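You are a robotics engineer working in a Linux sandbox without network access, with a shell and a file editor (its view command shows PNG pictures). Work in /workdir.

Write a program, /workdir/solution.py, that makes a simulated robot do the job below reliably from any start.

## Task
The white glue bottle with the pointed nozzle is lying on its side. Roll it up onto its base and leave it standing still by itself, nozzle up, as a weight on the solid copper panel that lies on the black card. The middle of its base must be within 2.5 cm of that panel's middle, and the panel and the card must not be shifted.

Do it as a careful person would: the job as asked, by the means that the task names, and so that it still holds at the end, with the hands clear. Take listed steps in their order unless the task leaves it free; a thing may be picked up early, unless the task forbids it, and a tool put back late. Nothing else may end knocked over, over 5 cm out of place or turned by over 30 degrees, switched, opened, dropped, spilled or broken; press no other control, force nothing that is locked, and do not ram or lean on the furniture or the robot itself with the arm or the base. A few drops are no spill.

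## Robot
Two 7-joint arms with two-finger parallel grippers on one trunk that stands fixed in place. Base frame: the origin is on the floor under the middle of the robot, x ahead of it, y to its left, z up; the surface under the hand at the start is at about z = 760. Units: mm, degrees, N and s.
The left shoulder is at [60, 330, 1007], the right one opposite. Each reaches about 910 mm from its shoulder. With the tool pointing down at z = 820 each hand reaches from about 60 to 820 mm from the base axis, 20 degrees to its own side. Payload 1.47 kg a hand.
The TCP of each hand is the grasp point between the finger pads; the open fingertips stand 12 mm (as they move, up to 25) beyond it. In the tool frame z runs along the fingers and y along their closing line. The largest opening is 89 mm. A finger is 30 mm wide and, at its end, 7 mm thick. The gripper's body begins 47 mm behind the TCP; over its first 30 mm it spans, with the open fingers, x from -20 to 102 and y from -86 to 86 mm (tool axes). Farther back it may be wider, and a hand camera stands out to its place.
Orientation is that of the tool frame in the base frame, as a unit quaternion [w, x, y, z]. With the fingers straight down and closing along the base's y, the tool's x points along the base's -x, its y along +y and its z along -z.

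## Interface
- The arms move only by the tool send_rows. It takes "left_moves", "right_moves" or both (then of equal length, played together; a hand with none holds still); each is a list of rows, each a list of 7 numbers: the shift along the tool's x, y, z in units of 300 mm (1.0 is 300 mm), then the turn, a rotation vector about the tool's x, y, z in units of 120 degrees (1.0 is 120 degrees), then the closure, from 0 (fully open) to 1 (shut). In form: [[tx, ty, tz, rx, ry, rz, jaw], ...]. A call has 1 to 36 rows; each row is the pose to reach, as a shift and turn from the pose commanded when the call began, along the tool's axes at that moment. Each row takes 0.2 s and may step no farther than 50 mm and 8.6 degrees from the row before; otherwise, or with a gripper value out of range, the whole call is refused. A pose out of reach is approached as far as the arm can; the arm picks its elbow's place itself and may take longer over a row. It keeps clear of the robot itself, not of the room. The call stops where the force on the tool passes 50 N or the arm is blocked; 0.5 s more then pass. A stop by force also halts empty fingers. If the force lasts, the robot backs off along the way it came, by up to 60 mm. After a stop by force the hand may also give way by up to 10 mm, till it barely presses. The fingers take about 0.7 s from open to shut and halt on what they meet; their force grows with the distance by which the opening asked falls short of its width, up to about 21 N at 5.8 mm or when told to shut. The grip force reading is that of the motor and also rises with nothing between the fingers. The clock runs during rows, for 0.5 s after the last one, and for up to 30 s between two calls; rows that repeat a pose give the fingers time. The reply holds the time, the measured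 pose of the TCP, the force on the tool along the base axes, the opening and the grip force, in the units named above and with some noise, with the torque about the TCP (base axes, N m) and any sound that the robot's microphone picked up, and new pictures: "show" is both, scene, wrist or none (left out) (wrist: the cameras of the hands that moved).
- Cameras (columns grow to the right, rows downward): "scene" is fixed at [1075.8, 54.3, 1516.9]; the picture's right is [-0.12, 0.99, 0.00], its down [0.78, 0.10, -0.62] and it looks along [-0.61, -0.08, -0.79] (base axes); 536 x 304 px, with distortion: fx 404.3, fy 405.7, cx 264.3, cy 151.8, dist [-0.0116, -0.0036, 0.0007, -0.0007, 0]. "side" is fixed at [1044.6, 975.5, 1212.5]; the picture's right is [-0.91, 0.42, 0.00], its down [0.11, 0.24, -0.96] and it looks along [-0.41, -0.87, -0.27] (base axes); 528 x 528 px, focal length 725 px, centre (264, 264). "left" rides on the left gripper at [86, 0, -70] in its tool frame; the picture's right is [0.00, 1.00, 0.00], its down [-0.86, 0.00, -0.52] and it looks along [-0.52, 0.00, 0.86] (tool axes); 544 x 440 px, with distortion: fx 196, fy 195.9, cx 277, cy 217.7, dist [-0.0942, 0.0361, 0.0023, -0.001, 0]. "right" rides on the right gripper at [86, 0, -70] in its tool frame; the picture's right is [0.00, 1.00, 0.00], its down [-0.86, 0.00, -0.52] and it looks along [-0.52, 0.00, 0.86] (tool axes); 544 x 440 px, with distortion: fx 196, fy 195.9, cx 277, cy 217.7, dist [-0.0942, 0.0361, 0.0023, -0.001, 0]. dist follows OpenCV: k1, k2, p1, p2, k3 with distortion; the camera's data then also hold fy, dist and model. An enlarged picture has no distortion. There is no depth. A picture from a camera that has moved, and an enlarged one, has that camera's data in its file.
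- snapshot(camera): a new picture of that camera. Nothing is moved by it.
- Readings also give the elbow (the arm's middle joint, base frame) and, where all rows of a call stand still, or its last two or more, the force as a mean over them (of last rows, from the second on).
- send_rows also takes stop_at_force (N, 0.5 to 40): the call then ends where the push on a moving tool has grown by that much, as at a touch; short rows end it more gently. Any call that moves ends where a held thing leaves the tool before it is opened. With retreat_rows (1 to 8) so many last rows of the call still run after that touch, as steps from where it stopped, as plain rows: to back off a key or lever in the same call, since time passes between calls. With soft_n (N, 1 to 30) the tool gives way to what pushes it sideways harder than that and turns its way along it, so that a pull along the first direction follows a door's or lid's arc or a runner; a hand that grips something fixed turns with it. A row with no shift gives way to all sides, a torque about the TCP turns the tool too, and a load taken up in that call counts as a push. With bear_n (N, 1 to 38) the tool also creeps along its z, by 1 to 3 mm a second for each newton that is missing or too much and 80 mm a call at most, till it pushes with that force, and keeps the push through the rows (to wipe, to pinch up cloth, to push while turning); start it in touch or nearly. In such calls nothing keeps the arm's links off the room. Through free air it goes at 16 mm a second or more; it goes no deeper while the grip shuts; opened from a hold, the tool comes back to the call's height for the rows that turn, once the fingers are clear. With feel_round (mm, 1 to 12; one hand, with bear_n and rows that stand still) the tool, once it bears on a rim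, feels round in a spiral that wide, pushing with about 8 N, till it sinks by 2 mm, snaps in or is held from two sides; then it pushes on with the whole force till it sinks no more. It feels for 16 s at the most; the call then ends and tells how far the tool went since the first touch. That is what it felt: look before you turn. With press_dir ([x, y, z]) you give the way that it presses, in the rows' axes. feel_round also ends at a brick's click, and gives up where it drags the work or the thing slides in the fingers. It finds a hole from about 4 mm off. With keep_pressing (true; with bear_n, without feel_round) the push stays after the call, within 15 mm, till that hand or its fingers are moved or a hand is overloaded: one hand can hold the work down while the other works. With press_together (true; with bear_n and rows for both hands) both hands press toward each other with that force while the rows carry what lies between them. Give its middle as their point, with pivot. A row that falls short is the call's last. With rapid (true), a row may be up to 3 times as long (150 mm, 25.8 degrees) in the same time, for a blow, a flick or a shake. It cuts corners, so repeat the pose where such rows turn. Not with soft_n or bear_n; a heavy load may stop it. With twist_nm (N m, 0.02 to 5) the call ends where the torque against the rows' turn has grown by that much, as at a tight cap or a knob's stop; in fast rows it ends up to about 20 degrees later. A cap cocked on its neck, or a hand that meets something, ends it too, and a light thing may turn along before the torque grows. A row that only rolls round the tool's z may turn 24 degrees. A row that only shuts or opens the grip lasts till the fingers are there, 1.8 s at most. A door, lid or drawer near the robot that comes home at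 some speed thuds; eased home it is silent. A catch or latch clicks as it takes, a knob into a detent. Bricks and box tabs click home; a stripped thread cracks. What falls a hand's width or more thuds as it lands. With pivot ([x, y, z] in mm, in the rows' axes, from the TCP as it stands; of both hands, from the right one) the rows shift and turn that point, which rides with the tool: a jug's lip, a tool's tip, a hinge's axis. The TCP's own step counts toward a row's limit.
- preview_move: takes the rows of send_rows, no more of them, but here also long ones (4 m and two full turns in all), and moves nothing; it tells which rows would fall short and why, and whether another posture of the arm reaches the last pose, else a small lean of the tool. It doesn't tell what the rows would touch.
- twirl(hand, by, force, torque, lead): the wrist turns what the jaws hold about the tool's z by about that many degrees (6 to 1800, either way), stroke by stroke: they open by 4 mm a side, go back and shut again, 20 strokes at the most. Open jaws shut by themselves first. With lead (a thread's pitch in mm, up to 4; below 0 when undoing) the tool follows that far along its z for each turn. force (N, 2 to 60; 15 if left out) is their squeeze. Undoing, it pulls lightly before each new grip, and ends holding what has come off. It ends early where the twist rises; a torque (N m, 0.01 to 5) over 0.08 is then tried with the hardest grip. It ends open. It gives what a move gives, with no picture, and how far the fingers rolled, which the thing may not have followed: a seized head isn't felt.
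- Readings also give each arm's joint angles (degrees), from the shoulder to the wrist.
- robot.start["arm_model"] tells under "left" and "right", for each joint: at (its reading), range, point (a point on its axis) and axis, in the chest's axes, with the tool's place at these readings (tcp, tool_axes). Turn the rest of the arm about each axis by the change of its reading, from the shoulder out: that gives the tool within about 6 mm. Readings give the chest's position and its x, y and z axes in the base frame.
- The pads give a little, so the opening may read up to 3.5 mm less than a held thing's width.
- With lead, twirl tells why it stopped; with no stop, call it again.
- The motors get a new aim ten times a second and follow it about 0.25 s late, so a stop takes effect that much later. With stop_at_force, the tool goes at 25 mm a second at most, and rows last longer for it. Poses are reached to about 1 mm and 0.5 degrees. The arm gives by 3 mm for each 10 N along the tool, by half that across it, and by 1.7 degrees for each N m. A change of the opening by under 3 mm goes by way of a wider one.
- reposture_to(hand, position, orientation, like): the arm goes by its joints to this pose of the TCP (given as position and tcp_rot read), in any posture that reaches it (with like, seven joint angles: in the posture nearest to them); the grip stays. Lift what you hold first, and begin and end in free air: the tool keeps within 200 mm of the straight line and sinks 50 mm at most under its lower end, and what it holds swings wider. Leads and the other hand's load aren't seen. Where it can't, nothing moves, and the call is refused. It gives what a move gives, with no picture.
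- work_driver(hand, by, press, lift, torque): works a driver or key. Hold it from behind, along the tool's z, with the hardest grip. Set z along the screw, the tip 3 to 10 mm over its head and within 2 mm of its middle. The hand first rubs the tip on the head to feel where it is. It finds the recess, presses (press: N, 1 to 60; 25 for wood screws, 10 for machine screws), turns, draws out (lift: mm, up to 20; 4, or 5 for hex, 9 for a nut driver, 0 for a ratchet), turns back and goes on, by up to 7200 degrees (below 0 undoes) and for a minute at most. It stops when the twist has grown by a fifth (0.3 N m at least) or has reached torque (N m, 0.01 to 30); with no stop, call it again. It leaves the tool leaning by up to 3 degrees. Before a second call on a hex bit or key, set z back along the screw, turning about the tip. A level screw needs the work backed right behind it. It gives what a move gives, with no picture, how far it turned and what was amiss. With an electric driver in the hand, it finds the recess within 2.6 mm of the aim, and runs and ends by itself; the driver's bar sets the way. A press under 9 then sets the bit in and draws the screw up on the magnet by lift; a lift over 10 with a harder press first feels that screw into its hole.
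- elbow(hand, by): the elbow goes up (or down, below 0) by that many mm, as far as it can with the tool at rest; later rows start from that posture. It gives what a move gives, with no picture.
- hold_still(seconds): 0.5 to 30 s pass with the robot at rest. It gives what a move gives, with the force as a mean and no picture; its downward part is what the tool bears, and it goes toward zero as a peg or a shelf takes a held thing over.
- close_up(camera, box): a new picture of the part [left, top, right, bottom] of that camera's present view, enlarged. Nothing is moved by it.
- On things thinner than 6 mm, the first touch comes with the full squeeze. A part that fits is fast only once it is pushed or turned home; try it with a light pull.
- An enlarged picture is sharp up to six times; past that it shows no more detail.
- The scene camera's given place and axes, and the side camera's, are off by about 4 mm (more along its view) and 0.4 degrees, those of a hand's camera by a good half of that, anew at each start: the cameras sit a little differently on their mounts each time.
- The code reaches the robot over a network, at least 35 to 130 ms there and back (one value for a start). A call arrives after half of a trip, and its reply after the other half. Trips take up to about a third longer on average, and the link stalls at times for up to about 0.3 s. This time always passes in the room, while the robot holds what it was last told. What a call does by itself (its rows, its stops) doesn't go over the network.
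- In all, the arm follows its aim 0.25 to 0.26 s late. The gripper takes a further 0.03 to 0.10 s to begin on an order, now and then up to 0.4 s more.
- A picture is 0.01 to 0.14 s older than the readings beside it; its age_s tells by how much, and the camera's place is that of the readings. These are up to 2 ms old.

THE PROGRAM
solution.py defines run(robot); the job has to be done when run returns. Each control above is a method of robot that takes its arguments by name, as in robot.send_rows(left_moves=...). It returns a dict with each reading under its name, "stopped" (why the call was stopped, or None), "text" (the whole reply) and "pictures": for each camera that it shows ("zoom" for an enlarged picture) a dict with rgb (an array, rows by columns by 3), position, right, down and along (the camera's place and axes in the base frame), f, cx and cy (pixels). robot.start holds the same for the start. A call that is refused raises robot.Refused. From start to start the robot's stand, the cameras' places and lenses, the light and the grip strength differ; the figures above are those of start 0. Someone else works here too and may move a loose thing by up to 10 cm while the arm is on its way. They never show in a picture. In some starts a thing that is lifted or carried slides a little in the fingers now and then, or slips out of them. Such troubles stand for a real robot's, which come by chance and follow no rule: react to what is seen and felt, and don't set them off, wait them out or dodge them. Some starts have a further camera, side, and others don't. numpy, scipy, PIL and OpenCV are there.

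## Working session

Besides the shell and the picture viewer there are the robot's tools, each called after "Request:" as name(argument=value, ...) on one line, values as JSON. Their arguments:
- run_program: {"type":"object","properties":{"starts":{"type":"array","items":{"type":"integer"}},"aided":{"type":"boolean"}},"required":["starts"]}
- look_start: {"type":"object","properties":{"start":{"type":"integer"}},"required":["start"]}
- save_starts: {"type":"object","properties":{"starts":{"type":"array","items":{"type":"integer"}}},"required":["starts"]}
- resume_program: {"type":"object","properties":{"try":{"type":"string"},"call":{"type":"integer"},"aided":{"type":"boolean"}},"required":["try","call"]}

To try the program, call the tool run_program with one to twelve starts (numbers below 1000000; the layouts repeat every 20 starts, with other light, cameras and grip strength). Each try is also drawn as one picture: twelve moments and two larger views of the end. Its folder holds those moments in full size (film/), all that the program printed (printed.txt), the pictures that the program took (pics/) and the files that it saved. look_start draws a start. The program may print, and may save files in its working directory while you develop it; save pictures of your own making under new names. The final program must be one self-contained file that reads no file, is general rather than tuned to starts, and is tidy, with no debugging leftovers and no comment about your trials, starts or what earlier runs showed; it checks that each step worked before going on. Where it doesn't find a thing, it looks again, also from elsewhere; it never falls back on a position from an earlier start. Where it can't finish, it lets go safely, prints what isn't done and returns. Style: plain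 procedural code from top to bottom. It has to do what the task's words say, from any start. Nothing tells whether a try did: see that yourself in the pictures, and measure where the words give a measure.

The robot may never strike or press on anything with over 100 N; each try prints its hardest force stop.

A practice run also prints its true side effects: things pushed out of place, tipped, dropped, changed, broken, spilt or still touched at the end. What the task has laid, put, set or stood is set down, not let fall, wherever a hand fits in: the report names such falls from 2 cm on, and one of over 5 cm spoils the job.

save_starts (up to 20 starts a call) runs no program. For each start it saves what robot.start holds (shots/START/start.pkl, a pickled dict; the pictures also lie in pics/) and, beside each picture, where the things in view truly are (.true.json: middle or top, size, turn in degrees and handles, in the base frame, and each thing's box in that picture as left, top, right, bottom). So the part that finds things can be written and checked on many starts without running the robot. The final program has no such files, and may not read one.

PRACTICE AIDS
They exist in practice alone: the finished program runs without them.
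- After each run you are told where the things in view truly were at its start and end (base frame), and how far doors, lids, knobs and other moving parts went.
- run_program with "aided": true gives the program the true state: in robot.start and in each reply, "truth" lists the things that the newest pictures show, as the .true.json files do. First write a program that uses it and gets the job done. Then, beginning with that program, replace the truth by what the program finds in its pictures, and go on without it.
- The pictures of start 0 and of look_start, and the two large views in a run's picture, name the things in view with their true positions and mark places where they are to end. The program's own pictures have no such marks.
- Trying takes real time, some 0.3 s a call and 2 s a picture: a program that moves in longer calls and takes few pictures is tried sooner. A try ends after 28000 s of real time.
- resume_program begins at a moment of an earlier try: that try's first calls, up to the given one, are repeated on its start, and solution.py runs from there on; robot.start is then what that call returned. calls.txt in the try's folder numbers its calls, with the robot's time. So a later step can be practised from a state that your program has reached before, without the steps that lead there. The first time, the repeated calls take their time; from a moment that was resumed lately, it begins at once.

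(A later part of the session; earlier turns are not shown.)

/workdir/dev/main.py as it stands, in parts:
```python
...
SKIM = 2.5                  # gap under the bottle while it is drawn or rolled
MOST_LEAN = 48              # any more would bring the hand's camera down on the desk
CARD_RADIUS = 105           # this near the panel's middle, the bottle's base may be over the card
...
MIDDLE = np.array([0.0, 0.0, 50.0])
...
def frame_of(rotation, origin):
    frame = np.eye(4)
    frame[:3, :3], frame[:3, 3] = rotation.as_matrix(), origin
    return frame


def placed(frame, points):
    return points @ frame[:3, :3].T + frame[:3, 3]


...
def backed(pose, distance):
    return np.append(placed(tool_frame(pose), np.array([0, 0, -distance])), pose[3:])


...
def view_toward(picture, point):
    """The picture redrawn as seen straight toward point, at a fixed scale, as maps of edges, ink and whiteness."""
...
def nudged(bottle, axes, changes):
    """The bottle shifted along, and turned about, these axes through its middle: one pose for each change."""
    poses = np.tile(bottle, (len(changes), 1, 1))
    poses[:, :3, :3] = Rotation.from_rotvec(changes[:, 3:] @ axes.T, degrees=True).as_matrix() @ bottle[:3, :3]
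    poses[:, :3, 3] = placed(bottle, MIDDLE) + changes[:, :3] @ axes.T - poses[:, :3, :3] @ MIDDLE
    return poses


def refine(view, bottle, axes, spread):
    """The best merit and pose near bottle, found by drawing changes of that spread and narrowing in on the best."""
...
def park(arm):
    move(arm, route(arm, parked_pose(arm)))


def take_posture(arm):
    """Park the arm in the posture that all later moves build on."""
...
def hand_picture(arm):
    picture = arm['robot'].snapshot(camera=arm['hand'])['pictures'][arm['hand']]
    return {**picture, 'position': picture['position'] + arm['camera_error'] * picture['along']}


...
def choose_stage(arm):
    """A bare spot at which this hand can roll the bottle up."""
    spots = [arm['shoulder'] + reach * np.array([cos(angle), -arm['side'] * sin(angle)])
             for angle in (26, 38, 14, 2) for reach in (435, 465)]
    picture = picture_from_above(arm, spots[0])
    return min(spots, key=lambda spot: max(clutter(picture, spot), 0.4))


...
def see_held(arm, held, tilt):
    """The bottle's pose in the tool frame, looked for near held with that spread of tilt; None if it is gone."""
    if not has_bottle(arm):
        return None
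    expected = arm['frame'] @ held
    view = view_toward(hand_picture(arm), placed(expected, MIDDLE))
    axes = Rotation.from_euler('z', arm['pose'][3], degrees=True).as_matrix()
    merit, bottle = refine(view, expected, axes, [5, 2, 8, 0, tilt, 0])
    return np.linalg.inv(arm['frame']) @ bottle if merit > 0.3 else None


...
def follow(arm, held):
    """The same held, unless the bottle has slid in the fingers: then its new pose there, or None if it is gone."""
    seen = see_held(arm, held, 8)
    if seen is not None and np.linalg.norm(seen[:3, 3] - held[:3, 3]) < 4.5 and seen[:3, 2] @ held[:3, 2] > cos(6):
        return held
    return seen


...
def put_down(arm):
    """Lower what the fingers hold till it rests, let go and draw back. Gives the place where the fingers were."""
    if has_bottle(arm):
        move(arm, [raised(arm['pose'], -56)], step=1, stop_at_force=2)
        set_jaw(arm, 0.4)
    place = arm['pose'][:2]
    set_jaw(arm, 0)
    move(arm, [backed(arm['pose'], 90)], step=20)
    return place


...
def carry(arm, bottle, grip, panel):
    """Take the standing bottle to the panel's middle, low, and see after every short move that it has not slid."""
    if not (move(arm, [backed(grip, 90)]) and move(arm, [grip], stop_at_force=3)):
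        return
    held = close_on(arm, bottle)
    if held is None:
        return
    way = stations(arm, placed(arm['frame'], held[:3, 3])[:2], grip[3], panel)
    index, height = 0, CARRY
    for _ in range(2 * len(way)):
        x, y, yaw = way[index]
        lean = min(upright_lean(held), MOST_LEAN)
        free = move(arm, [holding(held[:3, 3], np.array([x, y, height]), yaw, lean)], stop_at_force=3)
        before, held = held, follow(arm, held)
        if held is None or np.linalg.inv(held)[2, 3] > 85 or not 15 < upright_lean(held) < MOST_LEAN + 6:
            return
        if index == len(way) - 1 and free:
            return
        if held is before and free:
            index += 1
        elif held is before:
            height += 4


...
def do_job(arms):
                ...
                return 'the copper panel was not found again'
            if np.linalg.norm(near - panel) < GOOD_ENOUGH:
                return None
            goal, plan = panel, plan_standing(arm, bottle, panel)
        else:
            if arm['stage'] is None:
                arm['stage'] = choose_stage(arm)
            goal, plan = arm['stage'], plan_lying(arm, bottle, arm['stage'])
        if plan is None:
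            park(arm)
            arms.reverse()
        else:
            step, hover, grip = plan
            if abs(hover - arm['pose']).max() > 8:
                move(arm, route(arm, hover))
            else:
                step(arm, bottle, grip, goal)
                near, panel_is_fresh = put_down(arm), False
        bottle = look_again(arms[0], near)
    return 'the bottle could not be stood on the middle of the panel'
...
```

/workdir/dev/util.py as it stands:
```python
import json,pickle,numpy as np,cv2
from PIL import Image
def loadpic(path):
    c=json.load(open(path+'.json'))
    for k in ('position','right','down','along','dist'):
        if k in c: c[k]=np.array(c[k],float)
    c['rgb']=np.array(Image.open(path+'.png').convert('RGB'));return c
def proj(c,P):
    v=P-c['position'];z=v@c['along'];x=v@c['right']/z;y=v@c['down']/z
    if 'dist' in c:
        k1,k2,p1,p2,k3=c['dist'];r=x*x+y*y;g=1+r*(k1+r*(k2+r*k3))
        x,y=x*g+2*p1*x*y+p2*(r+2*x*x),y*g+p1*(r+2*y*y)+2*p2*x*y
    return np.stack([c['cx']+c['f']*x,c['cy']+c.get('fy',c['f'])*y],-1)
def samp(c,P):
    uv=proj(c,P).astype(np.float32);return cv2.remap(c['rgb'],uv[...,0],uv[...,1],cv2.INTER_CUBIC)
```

View /tmp/m.png

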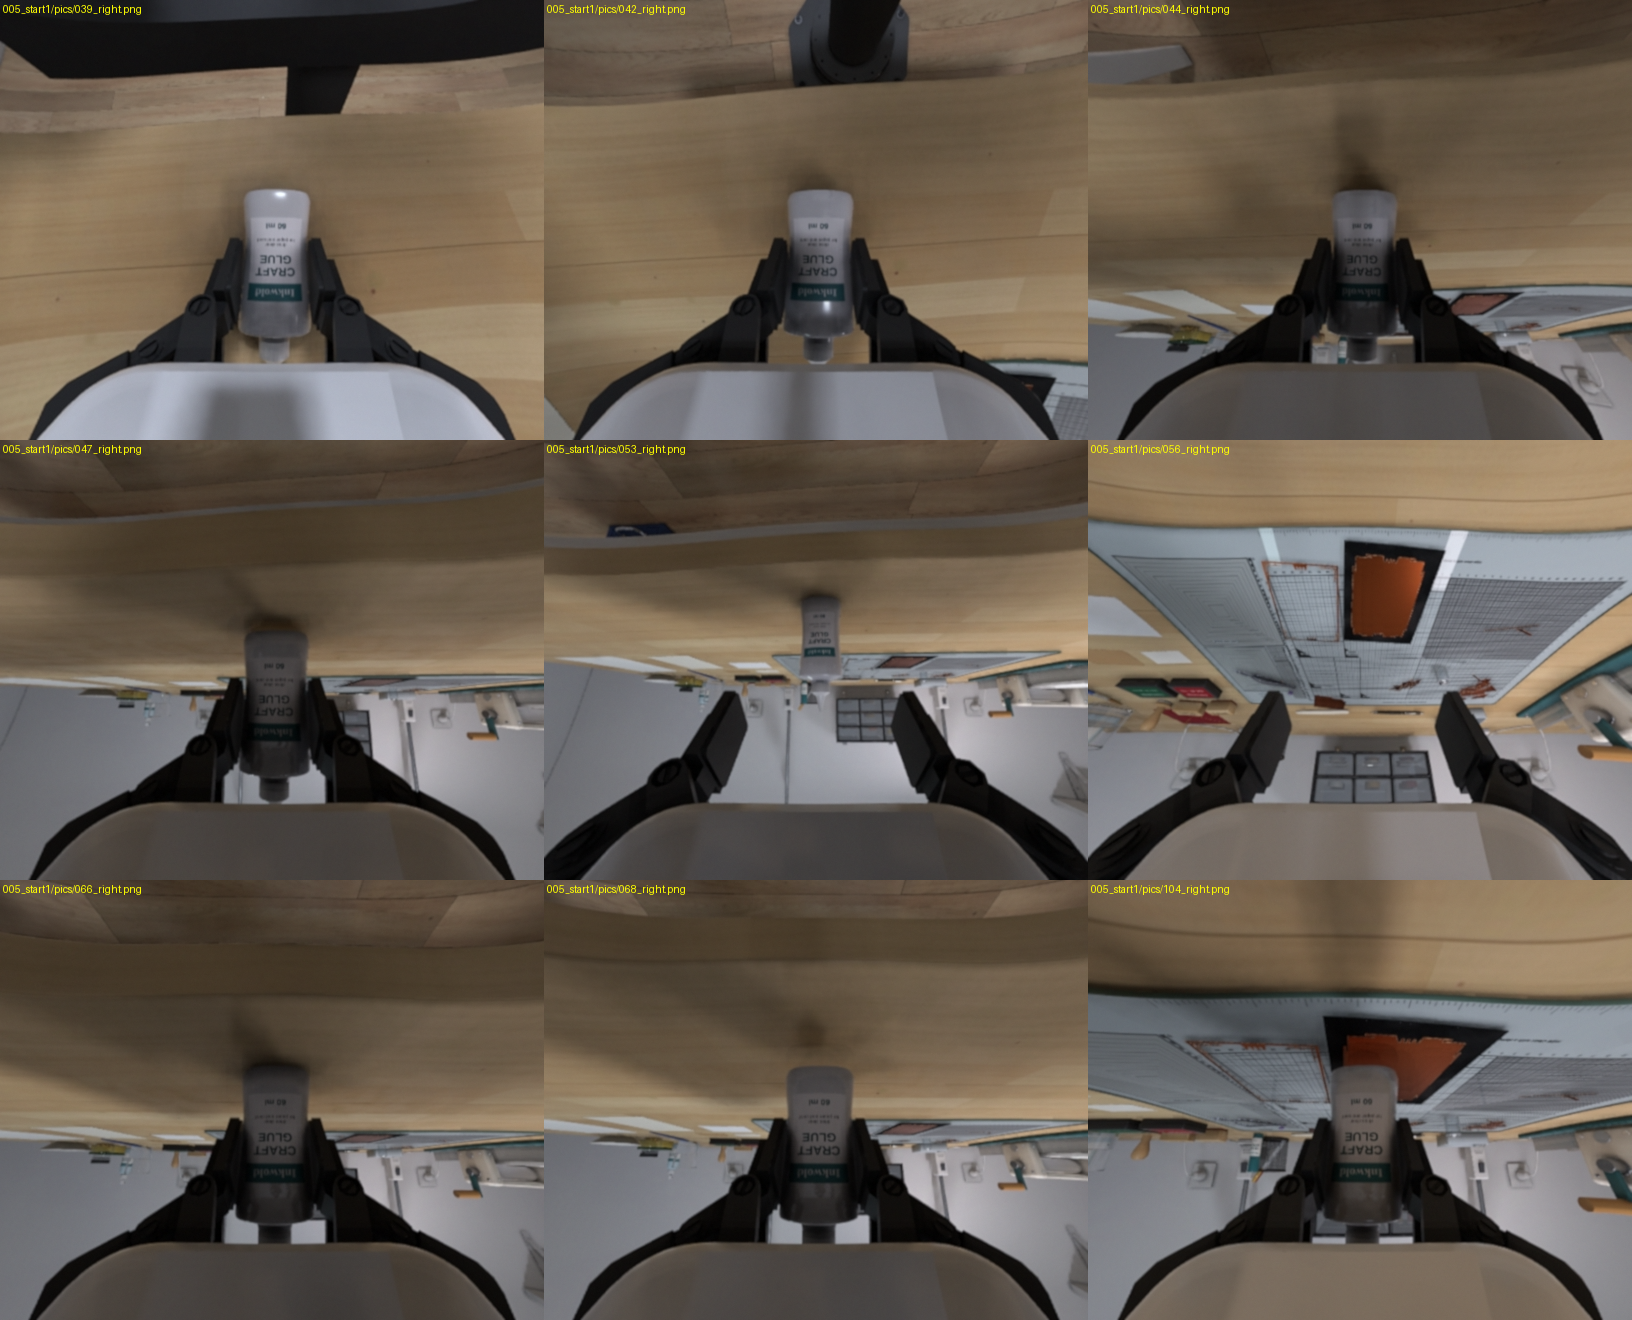

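```bash
cd /workdir/dev; cat > t10.py <<'E'
import sys,re,glob,numpy as np,cv2,main as m
from util import loadpic
from scipy.spatial.transform import Rotation as Rot
cv2.setNumThreads(1);np.set_printoptions(precision=1,suppress=True,linewidth=200)
L=[l for l in open('/workdir/runs/005_start1/log.txt') if l.startswith('see_held')]
F=sorted(glob.glob('/workdir/runs/005_start1/pics/*right.png'))
F=F[5:9]+F[12:]
for gain in (1,3):
  for k in (0,2,3,4,5,10,20,28):
    l=L[k];pic=loadpic(F[k][:-4]);pic['rgb']=pic['rgb']*np.float32(gain)
    c=np.array(eval(re.search(r'TRUE (\[.*?\])',l)[1]));yaw=float(re.search(r'yaw (\S+)',l)[1]);tilt=float(re.search(r'tilt (\S+) foot',l)[1])
    R=Rot.from_euler('ZYZ',[yaw,tilt,90],degrees=True);T=m.frame_of(R,c-R.apply([0,0,57]));ax=Rot.from_euler('z',yaw,degrees=True).as_matrix()
    out=[]
    for ch in ([0,0,0,0,0,0],[0,0,6,0,0,0],[0,0,14,0,0,0],[3,0,20,0,10,0],[-5,0,28,0,-10,0],[0,0,5,0,20,0]):
        E=m.nudged(T,ax,np.array([ch],float))[0];v=m.view_toward(pic,m.placed(E,m.MIDDLE))
        mer,P=m.refine(v,E,ax,[5,2,10,0,8,0])
        out.append('%.2f %s %.0f'%(mer,(P[:3,3]-T[:3,3])[[0,2]],np.degrees(np.arccos(min(1,P[:3,2]@T[:3,2])))))
    print(gain,k,' | '.join(out))
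E
python3 t10.py
```

```text
1 0 1.40 [-2.6 -0.7] 0 | 1.41 [-2.6 -0.7] 0 | 1.42 [-2.6 -0.7] 0 | 1.43 [-2.7 -0.7] 0 | 1.40 [-2.7 -0.8] 0 | 1.41 [-2.7 -0.5] 0
1 2 0.42 [ 1.  -2.4] 0 | 0.43 [ 0.7 -2.4] 1 | 0.45 [ 0.8 -2.5] 1 | 0.48 [ 0.4 -2.3] 1 | 0.47 [ 0.6 -2.2] 0 | 0.41 [-3.5 -1.1] 13
1 3 0.44 [ 4.7 -1.4] 2 | 0.45 [ 4.8 -1.3] 2 | 0.47 [ 4.7 -1.4] 2 | 0.47 [ 4.5 -1.5] 1 | 0.49 [ 4.5 -1.4] 2 | 0.45 [ 4.3 -1.4] 2
1 4 0.59 [ 2.2 -1.4] 0 | 0.60 [ 2.1 -1.5] 0 | 0.62 [ 2.  -1.5] 0 | 0.63 [ 1.9 -1.4] 0 | 0.65 [ 2.  -1.4] 0 | 0.60 [ 2.  -1.5] 0
1 5 0.74 [ 0.6 -2.1] 0 | 0.77 [ 0.4 -2.3] 1 | 0.78 [ 0.8 -2.1] 0 | 0.80 [ 0.5 -2.2] 1 | 0.83 [ 0.8 -2.2] 1 | 0.76 [ 0.2 -2.3] 1
1 10 0.91 [ 0.6 -1.3] 1 | 0.93 [ 0.5 -1.5] 1 | 0.94 [ 0.4 -1.4] 1 | 0.97 [ 0.3 -1.4] 1 | 0.99 [ 0.6 -1.4] 1 | 0.91 [ 0.4 -1.5] 1
1 20 0.84 [ 3.5 -1.2] 1 | 0.85 [ 3.1 -1.2] 1 | 0.86 [ 3.  -1.2] 1 | 0.90 [ 3.1 -1.2] 1 | 0.91 [ 3.3 -1.1] 2 | 0.84 [ 3.2 -1.2] 1
1 28 0.84 [ 0.8 -1.8] 0 | 0.85 [ 1.5 -1.7] 0 | 0.90 [ 0.7 -1.7] 0 | 0.90 [ 1.5 -1.7] 0 | 0.95 [ 0.9 -1.9] 1 | 0.85 [ 1.3 -1.7] 0
3 0 1.42 [-2.7 -0.6] 0 | 1.42 [-2.7 -0.5] 0 | 1.43 [-2.7 -0.6] 0 | 1.43 [-2.7 -0.6] 0 | 1.42 [-2.7 -0.7] 0 | 1.42 [-2.7 -0.4] 0
3 2 0.80 [ 1.1 -2.3] 1 | 0.80 [ 1.  -2.3] 0 | 0.81 [ 0.8 -2.3] 0 | 0.83 [ 0.6 -2.2] 0 | 0.83 [ 0.8 -2.2] 1 | 0.65 [-3.4 -1. ] 13
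3 3 0.84 [ 4.4 -1.4] 2 | 0.85 [ 4.3 -1.3] 2 | 0.87 [ 4.3 -1.4] 2 | 0.87 [ 4.5 -1.3] 2 | 0.88 [ 4.1 -1.4] 2 | 0.85 [ 4.2 -1.4] 2
3 4 0.92 [ 1.8 -1.3] 0 | 0.94 [ 2.  -1.2] 1 | 0.93 [ 1.6 -1.4] 0 | 0.93 [ 1.6 -1.4] 0 | 0.94 [ 2.  -1.3] 1 | 0.93 [ 1.8 -1.2] 0
3 5 1.04 [ 0.5 -2. ] 0 | 1.04 [ 0.4 -1.9] 0 | 1.05 [ 0.7 -1.9] 0 | 1.06 [ 0.4 -2. ] 0 | 1.08 [ 0.6 -2. ] 0 | 1.04 [ 0.3 -1.9] 0
3 10 1.01 [ 0.7 -1.2] 0 | 1.01 [ 0.6 -1.2] 0 | 1.03 [ 0.5 -1.2] 0 | 1.05 [ 0.4 -1.2] 0 | 1.07 [ 0.6 -1. ] 1 | 1.01 [ 0.3 -1.2] 0
3 20 0.95 [ 3.3 -1.1] 2 | 0.95 [ 3.2 -1.1] 2 | 0.97 [ 3.1 -1.1] 2 | 0.98 [ 2.9 -1.1] 2 | 0.99 [ 3.4 -1. ] 2 | 0.94 [ 3.2 -1.1] 2
3 28 0.93 [ 0.4 -1.7] 0 | 0.94 [ 1.3 -1.6] 0 | 0.96 [ 1.1 -1.6] 1 | 0.95 [ 1.2 -1.7] 0 | 0.97 [ 1.1 -1.5] 1 | 0.93 [ 0.9 -1.7] 0
```

```bash
cd /workdir/dev; python3 - <<'E'
s=open('main.py').read()
s=s.replace("""    view = view_toward(hand_picture(arm), placed(expected, MIDDLE))
""","""    shaded = hand_picture(arm)
    view = view_toward({**shaded, 'rgb': 3.0 * shaded['rgb']}, placed(expected, MIDDLE))
""").replace("[5, 2, 8, 0, tilt, 0]","[5, 2, 10, 0, tilt, 0]").replace("if merit > 0.3 else None","if merit > 0.35 else None").replace("see_held(arm, held, 8)","see_held(arm, held, 10)")
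s=s.replace("backed(arm['pose'], 90)","backed(arm['pose'], BACK)").replace("backed(grip, 90)","backed(grip, BACK)")
s=s.replace("MOST_LEAN = 48 ","BACK = 75                   # drawn back this far, the fingers are clear of the bottle\nMOST_LEAN = 48 ")
s=s.replace("for reach in (435, 465)]","for reach in (480, 445)]")
s=s.replace("""        if plan is None:
            park(arm)
""","""        if plan is None:
            park(arm)
            take_posture(arm)
""")
open('main.py','w').write(s)
E
cat main.py hook.py > ../solution.py
```

```text
(no output)
```

Request:
run_program(starts=[0,2,3,4,5,6,7,8], aided=true)

```text
start 0: the program ran to its end; ended at 153 s after 117 calls; force stops 0; side effects: none; picture: runs/006_start0/film.png
truly, at the start (base frame, mm): craft glue bottle middle [758.0, -145.0, 780.0], turned -99.0 degrees; copper spacer panel middle [637.0, 95.0, 766.0], turned -93.0 degrees; white background panel middle [665.0, -300.0, 760.0], turned -92.0 degrees; copper art deco frame middle [646.0, -4.0, 765.0], turned -95.0 degrees; cream greeting label middle [755.0, -285.0, 760.0], turned -87.0 degrees; black card panel middle [637.0, 97.0, 765.0], turned -94.0 degrees; cream card base middle [625.0, -455.0, 760.0], turned -88.0 degrees; long copper strip middle [674.0, 288.0, 765.0], turned 100.0 degrees; tweezer leg middle [818.0, -118.0, 771.0], turned to -0.0 degrees (shut 0.0, open 4.0); steel craft tweezers middle [816.0, -122.0, 768.0], turned -122.0 degrees; kraft gift tag middle [755.0, -385.0, 760.0], turned -94.0 degrees; short copper strip middle [680.0, 312.0, 766.0], turned 68.0 degrees; glass craft mat middle [741.0, 97.0, 762.0], turned -90.0 degrees; red ink pad lid middle [850.0, -290.0, 774.0], turned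 -90.0 degrees; red ink pad middle [850.0, -290.0, 767.0], turned -90.0 degrees
truly, at the end (base frame, mm): craft glue bottle middle [639.0, 98.0, 823.0], turned -81.0 degrees; copper spacer panel middle [637.0, 95.0, 766.0], turned -93.0 degrees; cream card base middle [625.0, -455.0, 760.0], turned -88.0 degrees
truly, parts that move: tweezer leg turns from 0 (shut) to 4 (open) degrees: -0 at the start, -0 to -0 on the way, -0 at the end
The glue bottle stands on the copper panel.

start 2: the program ran to its end; ended at 166 s after 120 calls; force stops 0; side effects: none; picture: runs/006_start2/film.png
truly, at the start (base frame, mm): craft glue bottle middle [808.0, -145.0, 780.0], turned -99.0 degrees; copper spacer panel middle [687.0, 95.0, 766.0], turned -93.0 degrees; white background panel middle [715.0, -300.0, 760.0], turned -92.0 degrees; cream card base middle [675.0, -455.0, 760.0], turned -88.0 degrees; cream greeting label middle [805.0, -285.0, 760.0], turned -87.0 degrees; black card panel middle [687.0, 97.0, 765.0], turned -94.0 degrees; copper art deco frame middle [696.0, -4.0, 765.0], turned -95.0 degrees; kraft gift tag middle [805.0, -385.0, 760.0], turned -94.0 degrees; long copper strip middle [724.0, 288.0, 765.0], turned 100.0 degrees
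truly, at the end (base frame, mm): craft glue bottle middle [690.0, 97.0, 823.0], turned -81.0 degrees; copper spacer panel middle [687.0, 95.0, 766.0], turned -93.0 degrees; cream card base middle [675.0, -455.0, 760.0], turned -88.0 degrees
truly, parts that move: tweezer leg turns from 0 (shut) to 4 (open) degrees: -0 at the start, -0 to -0 on the way, -0 at the end
The glue bottle stands on the copper panel.

start 3: the program ran to its end; ended at 159 s after 114 calls; force stops 0; side effects: none; picture: runs/006_start3/film.png
truly, at the start (base frame, mm): craft glue bottle middle [758.0, -145.0, 780.0], turned -99.0 degrees; copper spacer panel middle [637.0, 95.0, 766.0], turned -93.0 degrees; white background panel middle [665.0, -300.0, 760.0], turned -92.0 degrees; black card panel middle [637.0, 97.0, 765.0], turned -94.0 degrees; long copper strip middle [674.0, 288.0, 765.0], turned 100.0 degrees; short copper strip middle [680.0, 312.0, 766.0], turned 68.0 degrees; copper art deco frame middle [646.0, -4.0, 765.0], turned -95.0 degrees; cream greeting label middle [755.0, -285.0, 760.0], turned -87.0 degrees; cream card base middle [625.0, -455.0, 760.0], turned -88.0 degrees; clear glue cap middle [777.0, 211.0, 781.0], turned -90.0 degrees; glass craft mat middle [741.0, 97.0, 762.0], turned -90.0 degrees; kraft gift tag middle [755.0, -385.0, 760.0], turned -94.0 degrees; tweezer leg middle [818.0, -118.0, 771.0], turned to -0.0 degrees (shut 0.0, open 4.0); steel craft tweezers middle [816.0, -122.0, 768.0], turned -122.0 degrees; red ink pad lid middle [850.0, -290.0, 774.0], turned -90.0 degrees; red ink pad middle [850.0, -290.0, 767.0], turned -90.0 degrees
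truly, at the end (base frame, mm): craft glue bottle middle [639.0, 96.0, 823.0], turned -86.0 degrees; copper spacer panel middle [637.0, 95.0, 766.0], turned -93.0 degrees; cream card base middle [625.0, -455.0, 760.0], turned -88.0 degrees
truly, parts that move: tweezer leg turns from 0 (shut) to 4 (open) degrees: -0 at the start, -0 to -0 on the way, -0 at the end
The glue bottle stands on the copper panel.

start 4: the program ran to its end; ended at 226 s after 165 calls; force stops 0; side effects: none; picture: runs/006_start4/film.png
truly, at the start (base frame, mm): craft glue bottle middle [808.0, -195.0, 780.0], turned -99.0 degrees; copper spacer panel middle [687.0, 45.0, 766.0], turned -93.0 degrees; black card panel middle [687.0, 47.0, 765.0], turned -94.0 degrees; copper art deco frame middle [696.0, -54.0, 765.0], turned -95.0 degrees; long copper strip middle [724.0, 238.0, 765.0], turned 100.0 degrees; white background panel middle [715.0, -350.0, 760.0], turned -92.0 degrees; short copper strip middle [730.0, 262.0, 766.0], turned 68.0 degrees; glass craft mat middle [791.0, 47.0, 762.0], turned -90.0 degrees; cream card base middle [675.0, -505.0, 760.0], turned -88.0 degrees; clear glue cap middle [827.0, 161.0, 781.0], turned -90.0 degrees; cream greeting label middle [805.0, -335.0, 760.0], turned -87.0 degrees
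truly, at the end (base frame, mm): craft glue bottle middle [686.0, 46.0, 823.0], turned -85.0 degrees; copper spacer panel middle [687.0, 45.0, 766.0], turned -93.0 degrees
truly, parts that move: tweezer leg turns from 0 (shut) to 4 (open) degrees: -0 at the start, -0 to -0 on the way, -0 at the end
The glue bottle stands on the copper panel.

start 5: the program ran to its end; ended at 151 s after 115 calls; force stops 0; side effects: none; picture: runs/006_start5/film.png
truly, at the start (base frame, mm): craft glue bottle middle [808.0, -145.0, 780.0], turned -99.0 degrees; copper spacer panel middle [687.0, 95.0, 766.0], turned -93.0 degrees; black card panel middle [687.0, 97.0, 765.0], turned -94.0 degrees; copper art deco frame middle [696.0, -4.0, 765.0], turned -95.0 degrees; long copper strip middle [724.0, 288.0, 765.0], turned 100.0 degrees; short copper strip middle [730.0, 312.0, 766.0], turned 68.0 degrees; white background panel middle [715.0, -300.0, 760.0], turned -92.0 degrees
truly, at the end (base frame, mm): craft glue bottle middle [689.0, 97.0, 823.0], turned -85.0 degrees; copper spacer panel middle [687.0, 95.0, 766.0], turned -93.0 degrees; cream card base middle [675.0, -455.0, 760.0], turned -88.0 degrees
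truly, parts that move: tweezer leg turns from 0 (shut) to 4 (open) degrees: -0 at the start, -0 to -0 on the way, -0 at the end
The glue bottle stands on the copper panel.

start 6: the program ran to its end; ended at 171 s after 120 calls; force stops 0; side effects: none; picture: runs/006_start6/film.png
truly, at the start (base frame, mm): craft glue bottle middle [758.0, -145.0, 780.0], turned -99.0 degrees; copper spacer panel middle [637.0, 95.0, 766.0], turned -93.0 degrees; black card panel middle [637.0, 97.0, 765.0], turned -94.0 degrees; copper art deco frame middle [646.0, -4.0, 765.0], turned -95.0 degrees; glass craft mat middle [741.0, 97.0, 762.0], turned -90.0 degrees; white background panel middle [665.0, -300.0, 760.0], turned -92.0 degrees; clear glue cap middle [777.0, 211.0, 781.0], turned -90.0 degrees; short lamp head middle [758.0, -275.0, 1336.0], turned to 0.0 degrees (shut -60.0, open 60.0); cream card base middle [625.0, -455.0, 760.0], turned -88.0 degrees
truly, at the end (base frame, mm): craft glue bottle middle [641.0, 96.0, 823.0], turned -92.0 degrees; copper spacer panel middle [637.0, 95.0, 766.0], turned -94.0 degrees; cream card base middle [625.0, -455.0, 760.0], turned -88.0 degrees
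truly, parts that move: short lamp head turns from -60 (shut) to 60 (open) degrees: 0 at the start, 0 to 0 on the way, 0 at the end; tweezer leg turns from 0 (shut) to 4 (open) degrees: -0 at the start, -0 to -0 on the way, -0 at the end
The glue bottle stands on the copper panel.

start 7: the program ran to its end; ended at 159 s after 112 calls; force stops 0; side effects: none; picture: runs/006_start7/film.png
truly, at the start (base frame, mm): craft glue bottle middle [808.0, -195.0, 780.0], turned -99.0 degrees; copper spacer panel middle [687.0, 45.0, 766.0], turned -93.0 degrees; black card panel middle [687.0, 47.0, 765.0], turned -94.0 degrees
truly, at the end (base frame, mm): craft glue bottle middle [689.0, 45.0, 823.0], turned -91.0 degrees; copper spacer panel middle [687.0, 45.0, 766.0], turned -93.0 degrees
truly, parts that move: tweezer leg turns from 0 (shut) to 4 (open) degrees: -0 at the start, -0 to -0 on the way, -0 at the end
The glue bottle stands on the copper panel.

start 8: the program ran to its end; ended at 153 s after 115 calls; force stops 0; side effects: none; picture: runs/006_start8/film.png
truly, at the start (base frame, mm): craft glue bottle middle [808.0, -145.0, 780.0], turned -99.0 degrees; copper spacer panel middle [687.0, 95.0, 766.0], turned -93.0 degrees; white background panel middle [715.0, -300.0, 760.0], turned -92.0 degrees; black card panel middle [687.0, 97.0, 765.0], turned -94.0 degrees; cream card base middle [675.0, -455.0, 760.0], turned -88.0 degrees; copper art deco frame middle [696.0, -4.0, 765.0], turned -95.0 degrees; long copper strip middle [724.0, 288.0, 765.0], turned 100.0 degrees; cream greeting label middle [805.0, -285.0, 760.0], turned -87.0 degrees; short copper strip middle [730.0, 312.0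, 766.0], turned 68.0 degrees; kraft gift tag middle [805.0, -385.0, 760.0], turned -94.0 degrees; glass craft mat middle [791.0, 97.0, 762.0], turned -90.0 degrees
truly, at the end (base frame, mm): craft glue bottle middle [689.0, 96.0, 823.0], turned -85.0 degrees; copper spacer panel middle [687.0, 95.0, 766.0], turned -93.0 degrees
truly, parts that move: tweezer leg turns from 0 (shut) to 4 (open) degrees: -0 at the start, -0 to -0 on the way, -0 at the end
The glue bottle stands on the copper panel.
```

```bash
cd /workdir; cat > dev/dig.py <<'E'
import sys,re,glob,numpy as np
# digest of the logs: main steps, slides, stops
for f in sorted(glob.glob(f'/workdir/runs/{sys.argv[1]}*/log.txt')):
    print('==',f.split('/')[-2]);ms=[];first=None;j4=0
    for l in open(f):
        l=l.rstrip()
        if l.startswith('see_held'):
            m=re.search(r'd=\[(.*?)\]',l);mer=float(re.search(r'merit (\S+)',l)[1]);ms.append(mer)
            if m is None or np.linalg.norm(np.array(m[1].split(),float))>4.5:print('  ',l[:170])
        elif l.startswith('   '):
            if 'REACH' in l or 'preview' in l or ('stopped' in l and 'as much as was asked' not in l):print('  ',l[:190])
        elif l.startswith('find_bottle'):
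            t=re.search(r'TRUE (\[.*?\])',l)
            if len(sys.argv)>2 or 'None' in l or float(re.search(r'merit (\S+)',l)[1])<1.15:print('  ',l[:150])
        elif l.startswith(('draw_near','roll_up','carry')):print('  ',l.split(' (')[0],end='' if len(sys.argv)<3 else '\n')
        elif l.startswith('straddle') and ('None' in l):print('  ',l)
        elif l.startswith('find_panel') and 'None' in l:print('  ',l)
    print('  min held merit',min(ms) if ms else None)
E
python3 dev/dig.py 006
```

```text
== 006_start0
   draw_near t=40.1   roll_up t=70.7   carry t=135.6  min held merit 0.86
== 006_start2
      preview right hand would fall short: row 3 (row 3: the arm is stretched; short by 10.0 mm and 0.0 degrees; another posture of the arm reaches the last pose)
   draw_near t=50.1   see_held t=81.2 (2.0s) [ 431.8 -115.4  819.4] hd -4 tilt 1 spin -0.0 d=[-2.4  0.3  4. ] up 44 merit 0.87 TRUE [430.0, -116.0, 821.0] yaw -2.0 tilt 2 foot 763.0
   roll_up t=81.2   see_held t=106.5 (2.1s) [ 433.2 -116.7  824.8] hd 176 tilt 0 spin -0.0 d=[ 6.  -0.4  7. ] up 40 merit 1.00 TRUE [432.0, -117.0, 826.0] yaw 0.0 tilt 0 foot 769.0
   carry t=148.0  min held merit 0.79
== 006_start3
   draw_near t=44.9   roll_up t=75.0   carry t=140.8  min held merit 0.83
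== 006_start4
   draw_near t=44.6      send r t=71.4 [450.2, -117.6, 828.5] w 0.0 F [0.1, 0.2, -0.4] J [  14    2   16  144  -28   21 -122] stopped in row 7 (right hand): the held thing left the tool; the commanded pose is now
   see_held t=71.4 (0.0s) None merit 0.00 TRUE [491.0, -121.0, 807.0] yaw -3.0 tilt 59 foot 764.0
   roll_up t=71.4   roll_up t=93.8      send r t=118.7 [439.3, -116.6, 827.4] w 0.0 F [-0.9, -0.3, -0.2] J [  20    1   10  146  -24   22 -124] stopped in row 7 (right hand): the held thing left the tool; the commanded pose is 
   see_held t=118.7 (0.0s) None merit 0.00 TRUE [479.0, -118.0, 806.0] yaw -2.0 tilt 58 foot 763.0
   roll_up t=118.7   roll_up t=143.3   carry t=208.5  min held merit 0.0
== 006_start5
      preview right hand would fall short: row 3 (row 3: the arm is stretched; short by 8.0 mm and 0.0 degrees; another posture of the arm reaches the last pose)
   draw_near t=41.0   roll_up t=69.9   carry t=133.3  min held merit 0.82
== 006_start6
   draw_near t=50.8   roll_up t=84.9   see_held t=108.7 (2.0s) [ 401.2 -122.2  818.3] hd 175 tilt 0 spin -0.0 d=[-0.1  4.8 -2.2] up 40 merit 0.97 TRUE [401.0, -125.0, 817.0] yaw -4.0 tilt 0 foot 760.0
   carry t=153.2  min held merit 0.86
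== 006_start7
   find_bottle t=4.4 (11.4s) [ 805.6 -190.3  777.2] hd -9 tilt 90 spin -0.0 merit 1.14 TRUE [808.0, -195.0, 780.0] yaw -9.0 tilt 90 foot 764.0
   draw_near t=44.0   roll_up t=73.5   carry t=139.6  min held merit 0.82
== 006_start8
      preview right hand would fall short: row 3 (row 3: the arm is stretched; short by 5.0 mm and 0.0 degrees; another posture of the arm reaches the last pose)
   draw_near t=44.1   roll_up t=73.3   find_bottle t=79.2 (2.1s) [ 435.7 -112.1  815.7] hd 0 tilt 0 spin 0.0 merit 1.13 TRUE [433.0, -114.0, 817.0] yaw -2.0 tilt 0 foot 760.0
   carry t=136.0  min held merit 0.83
```

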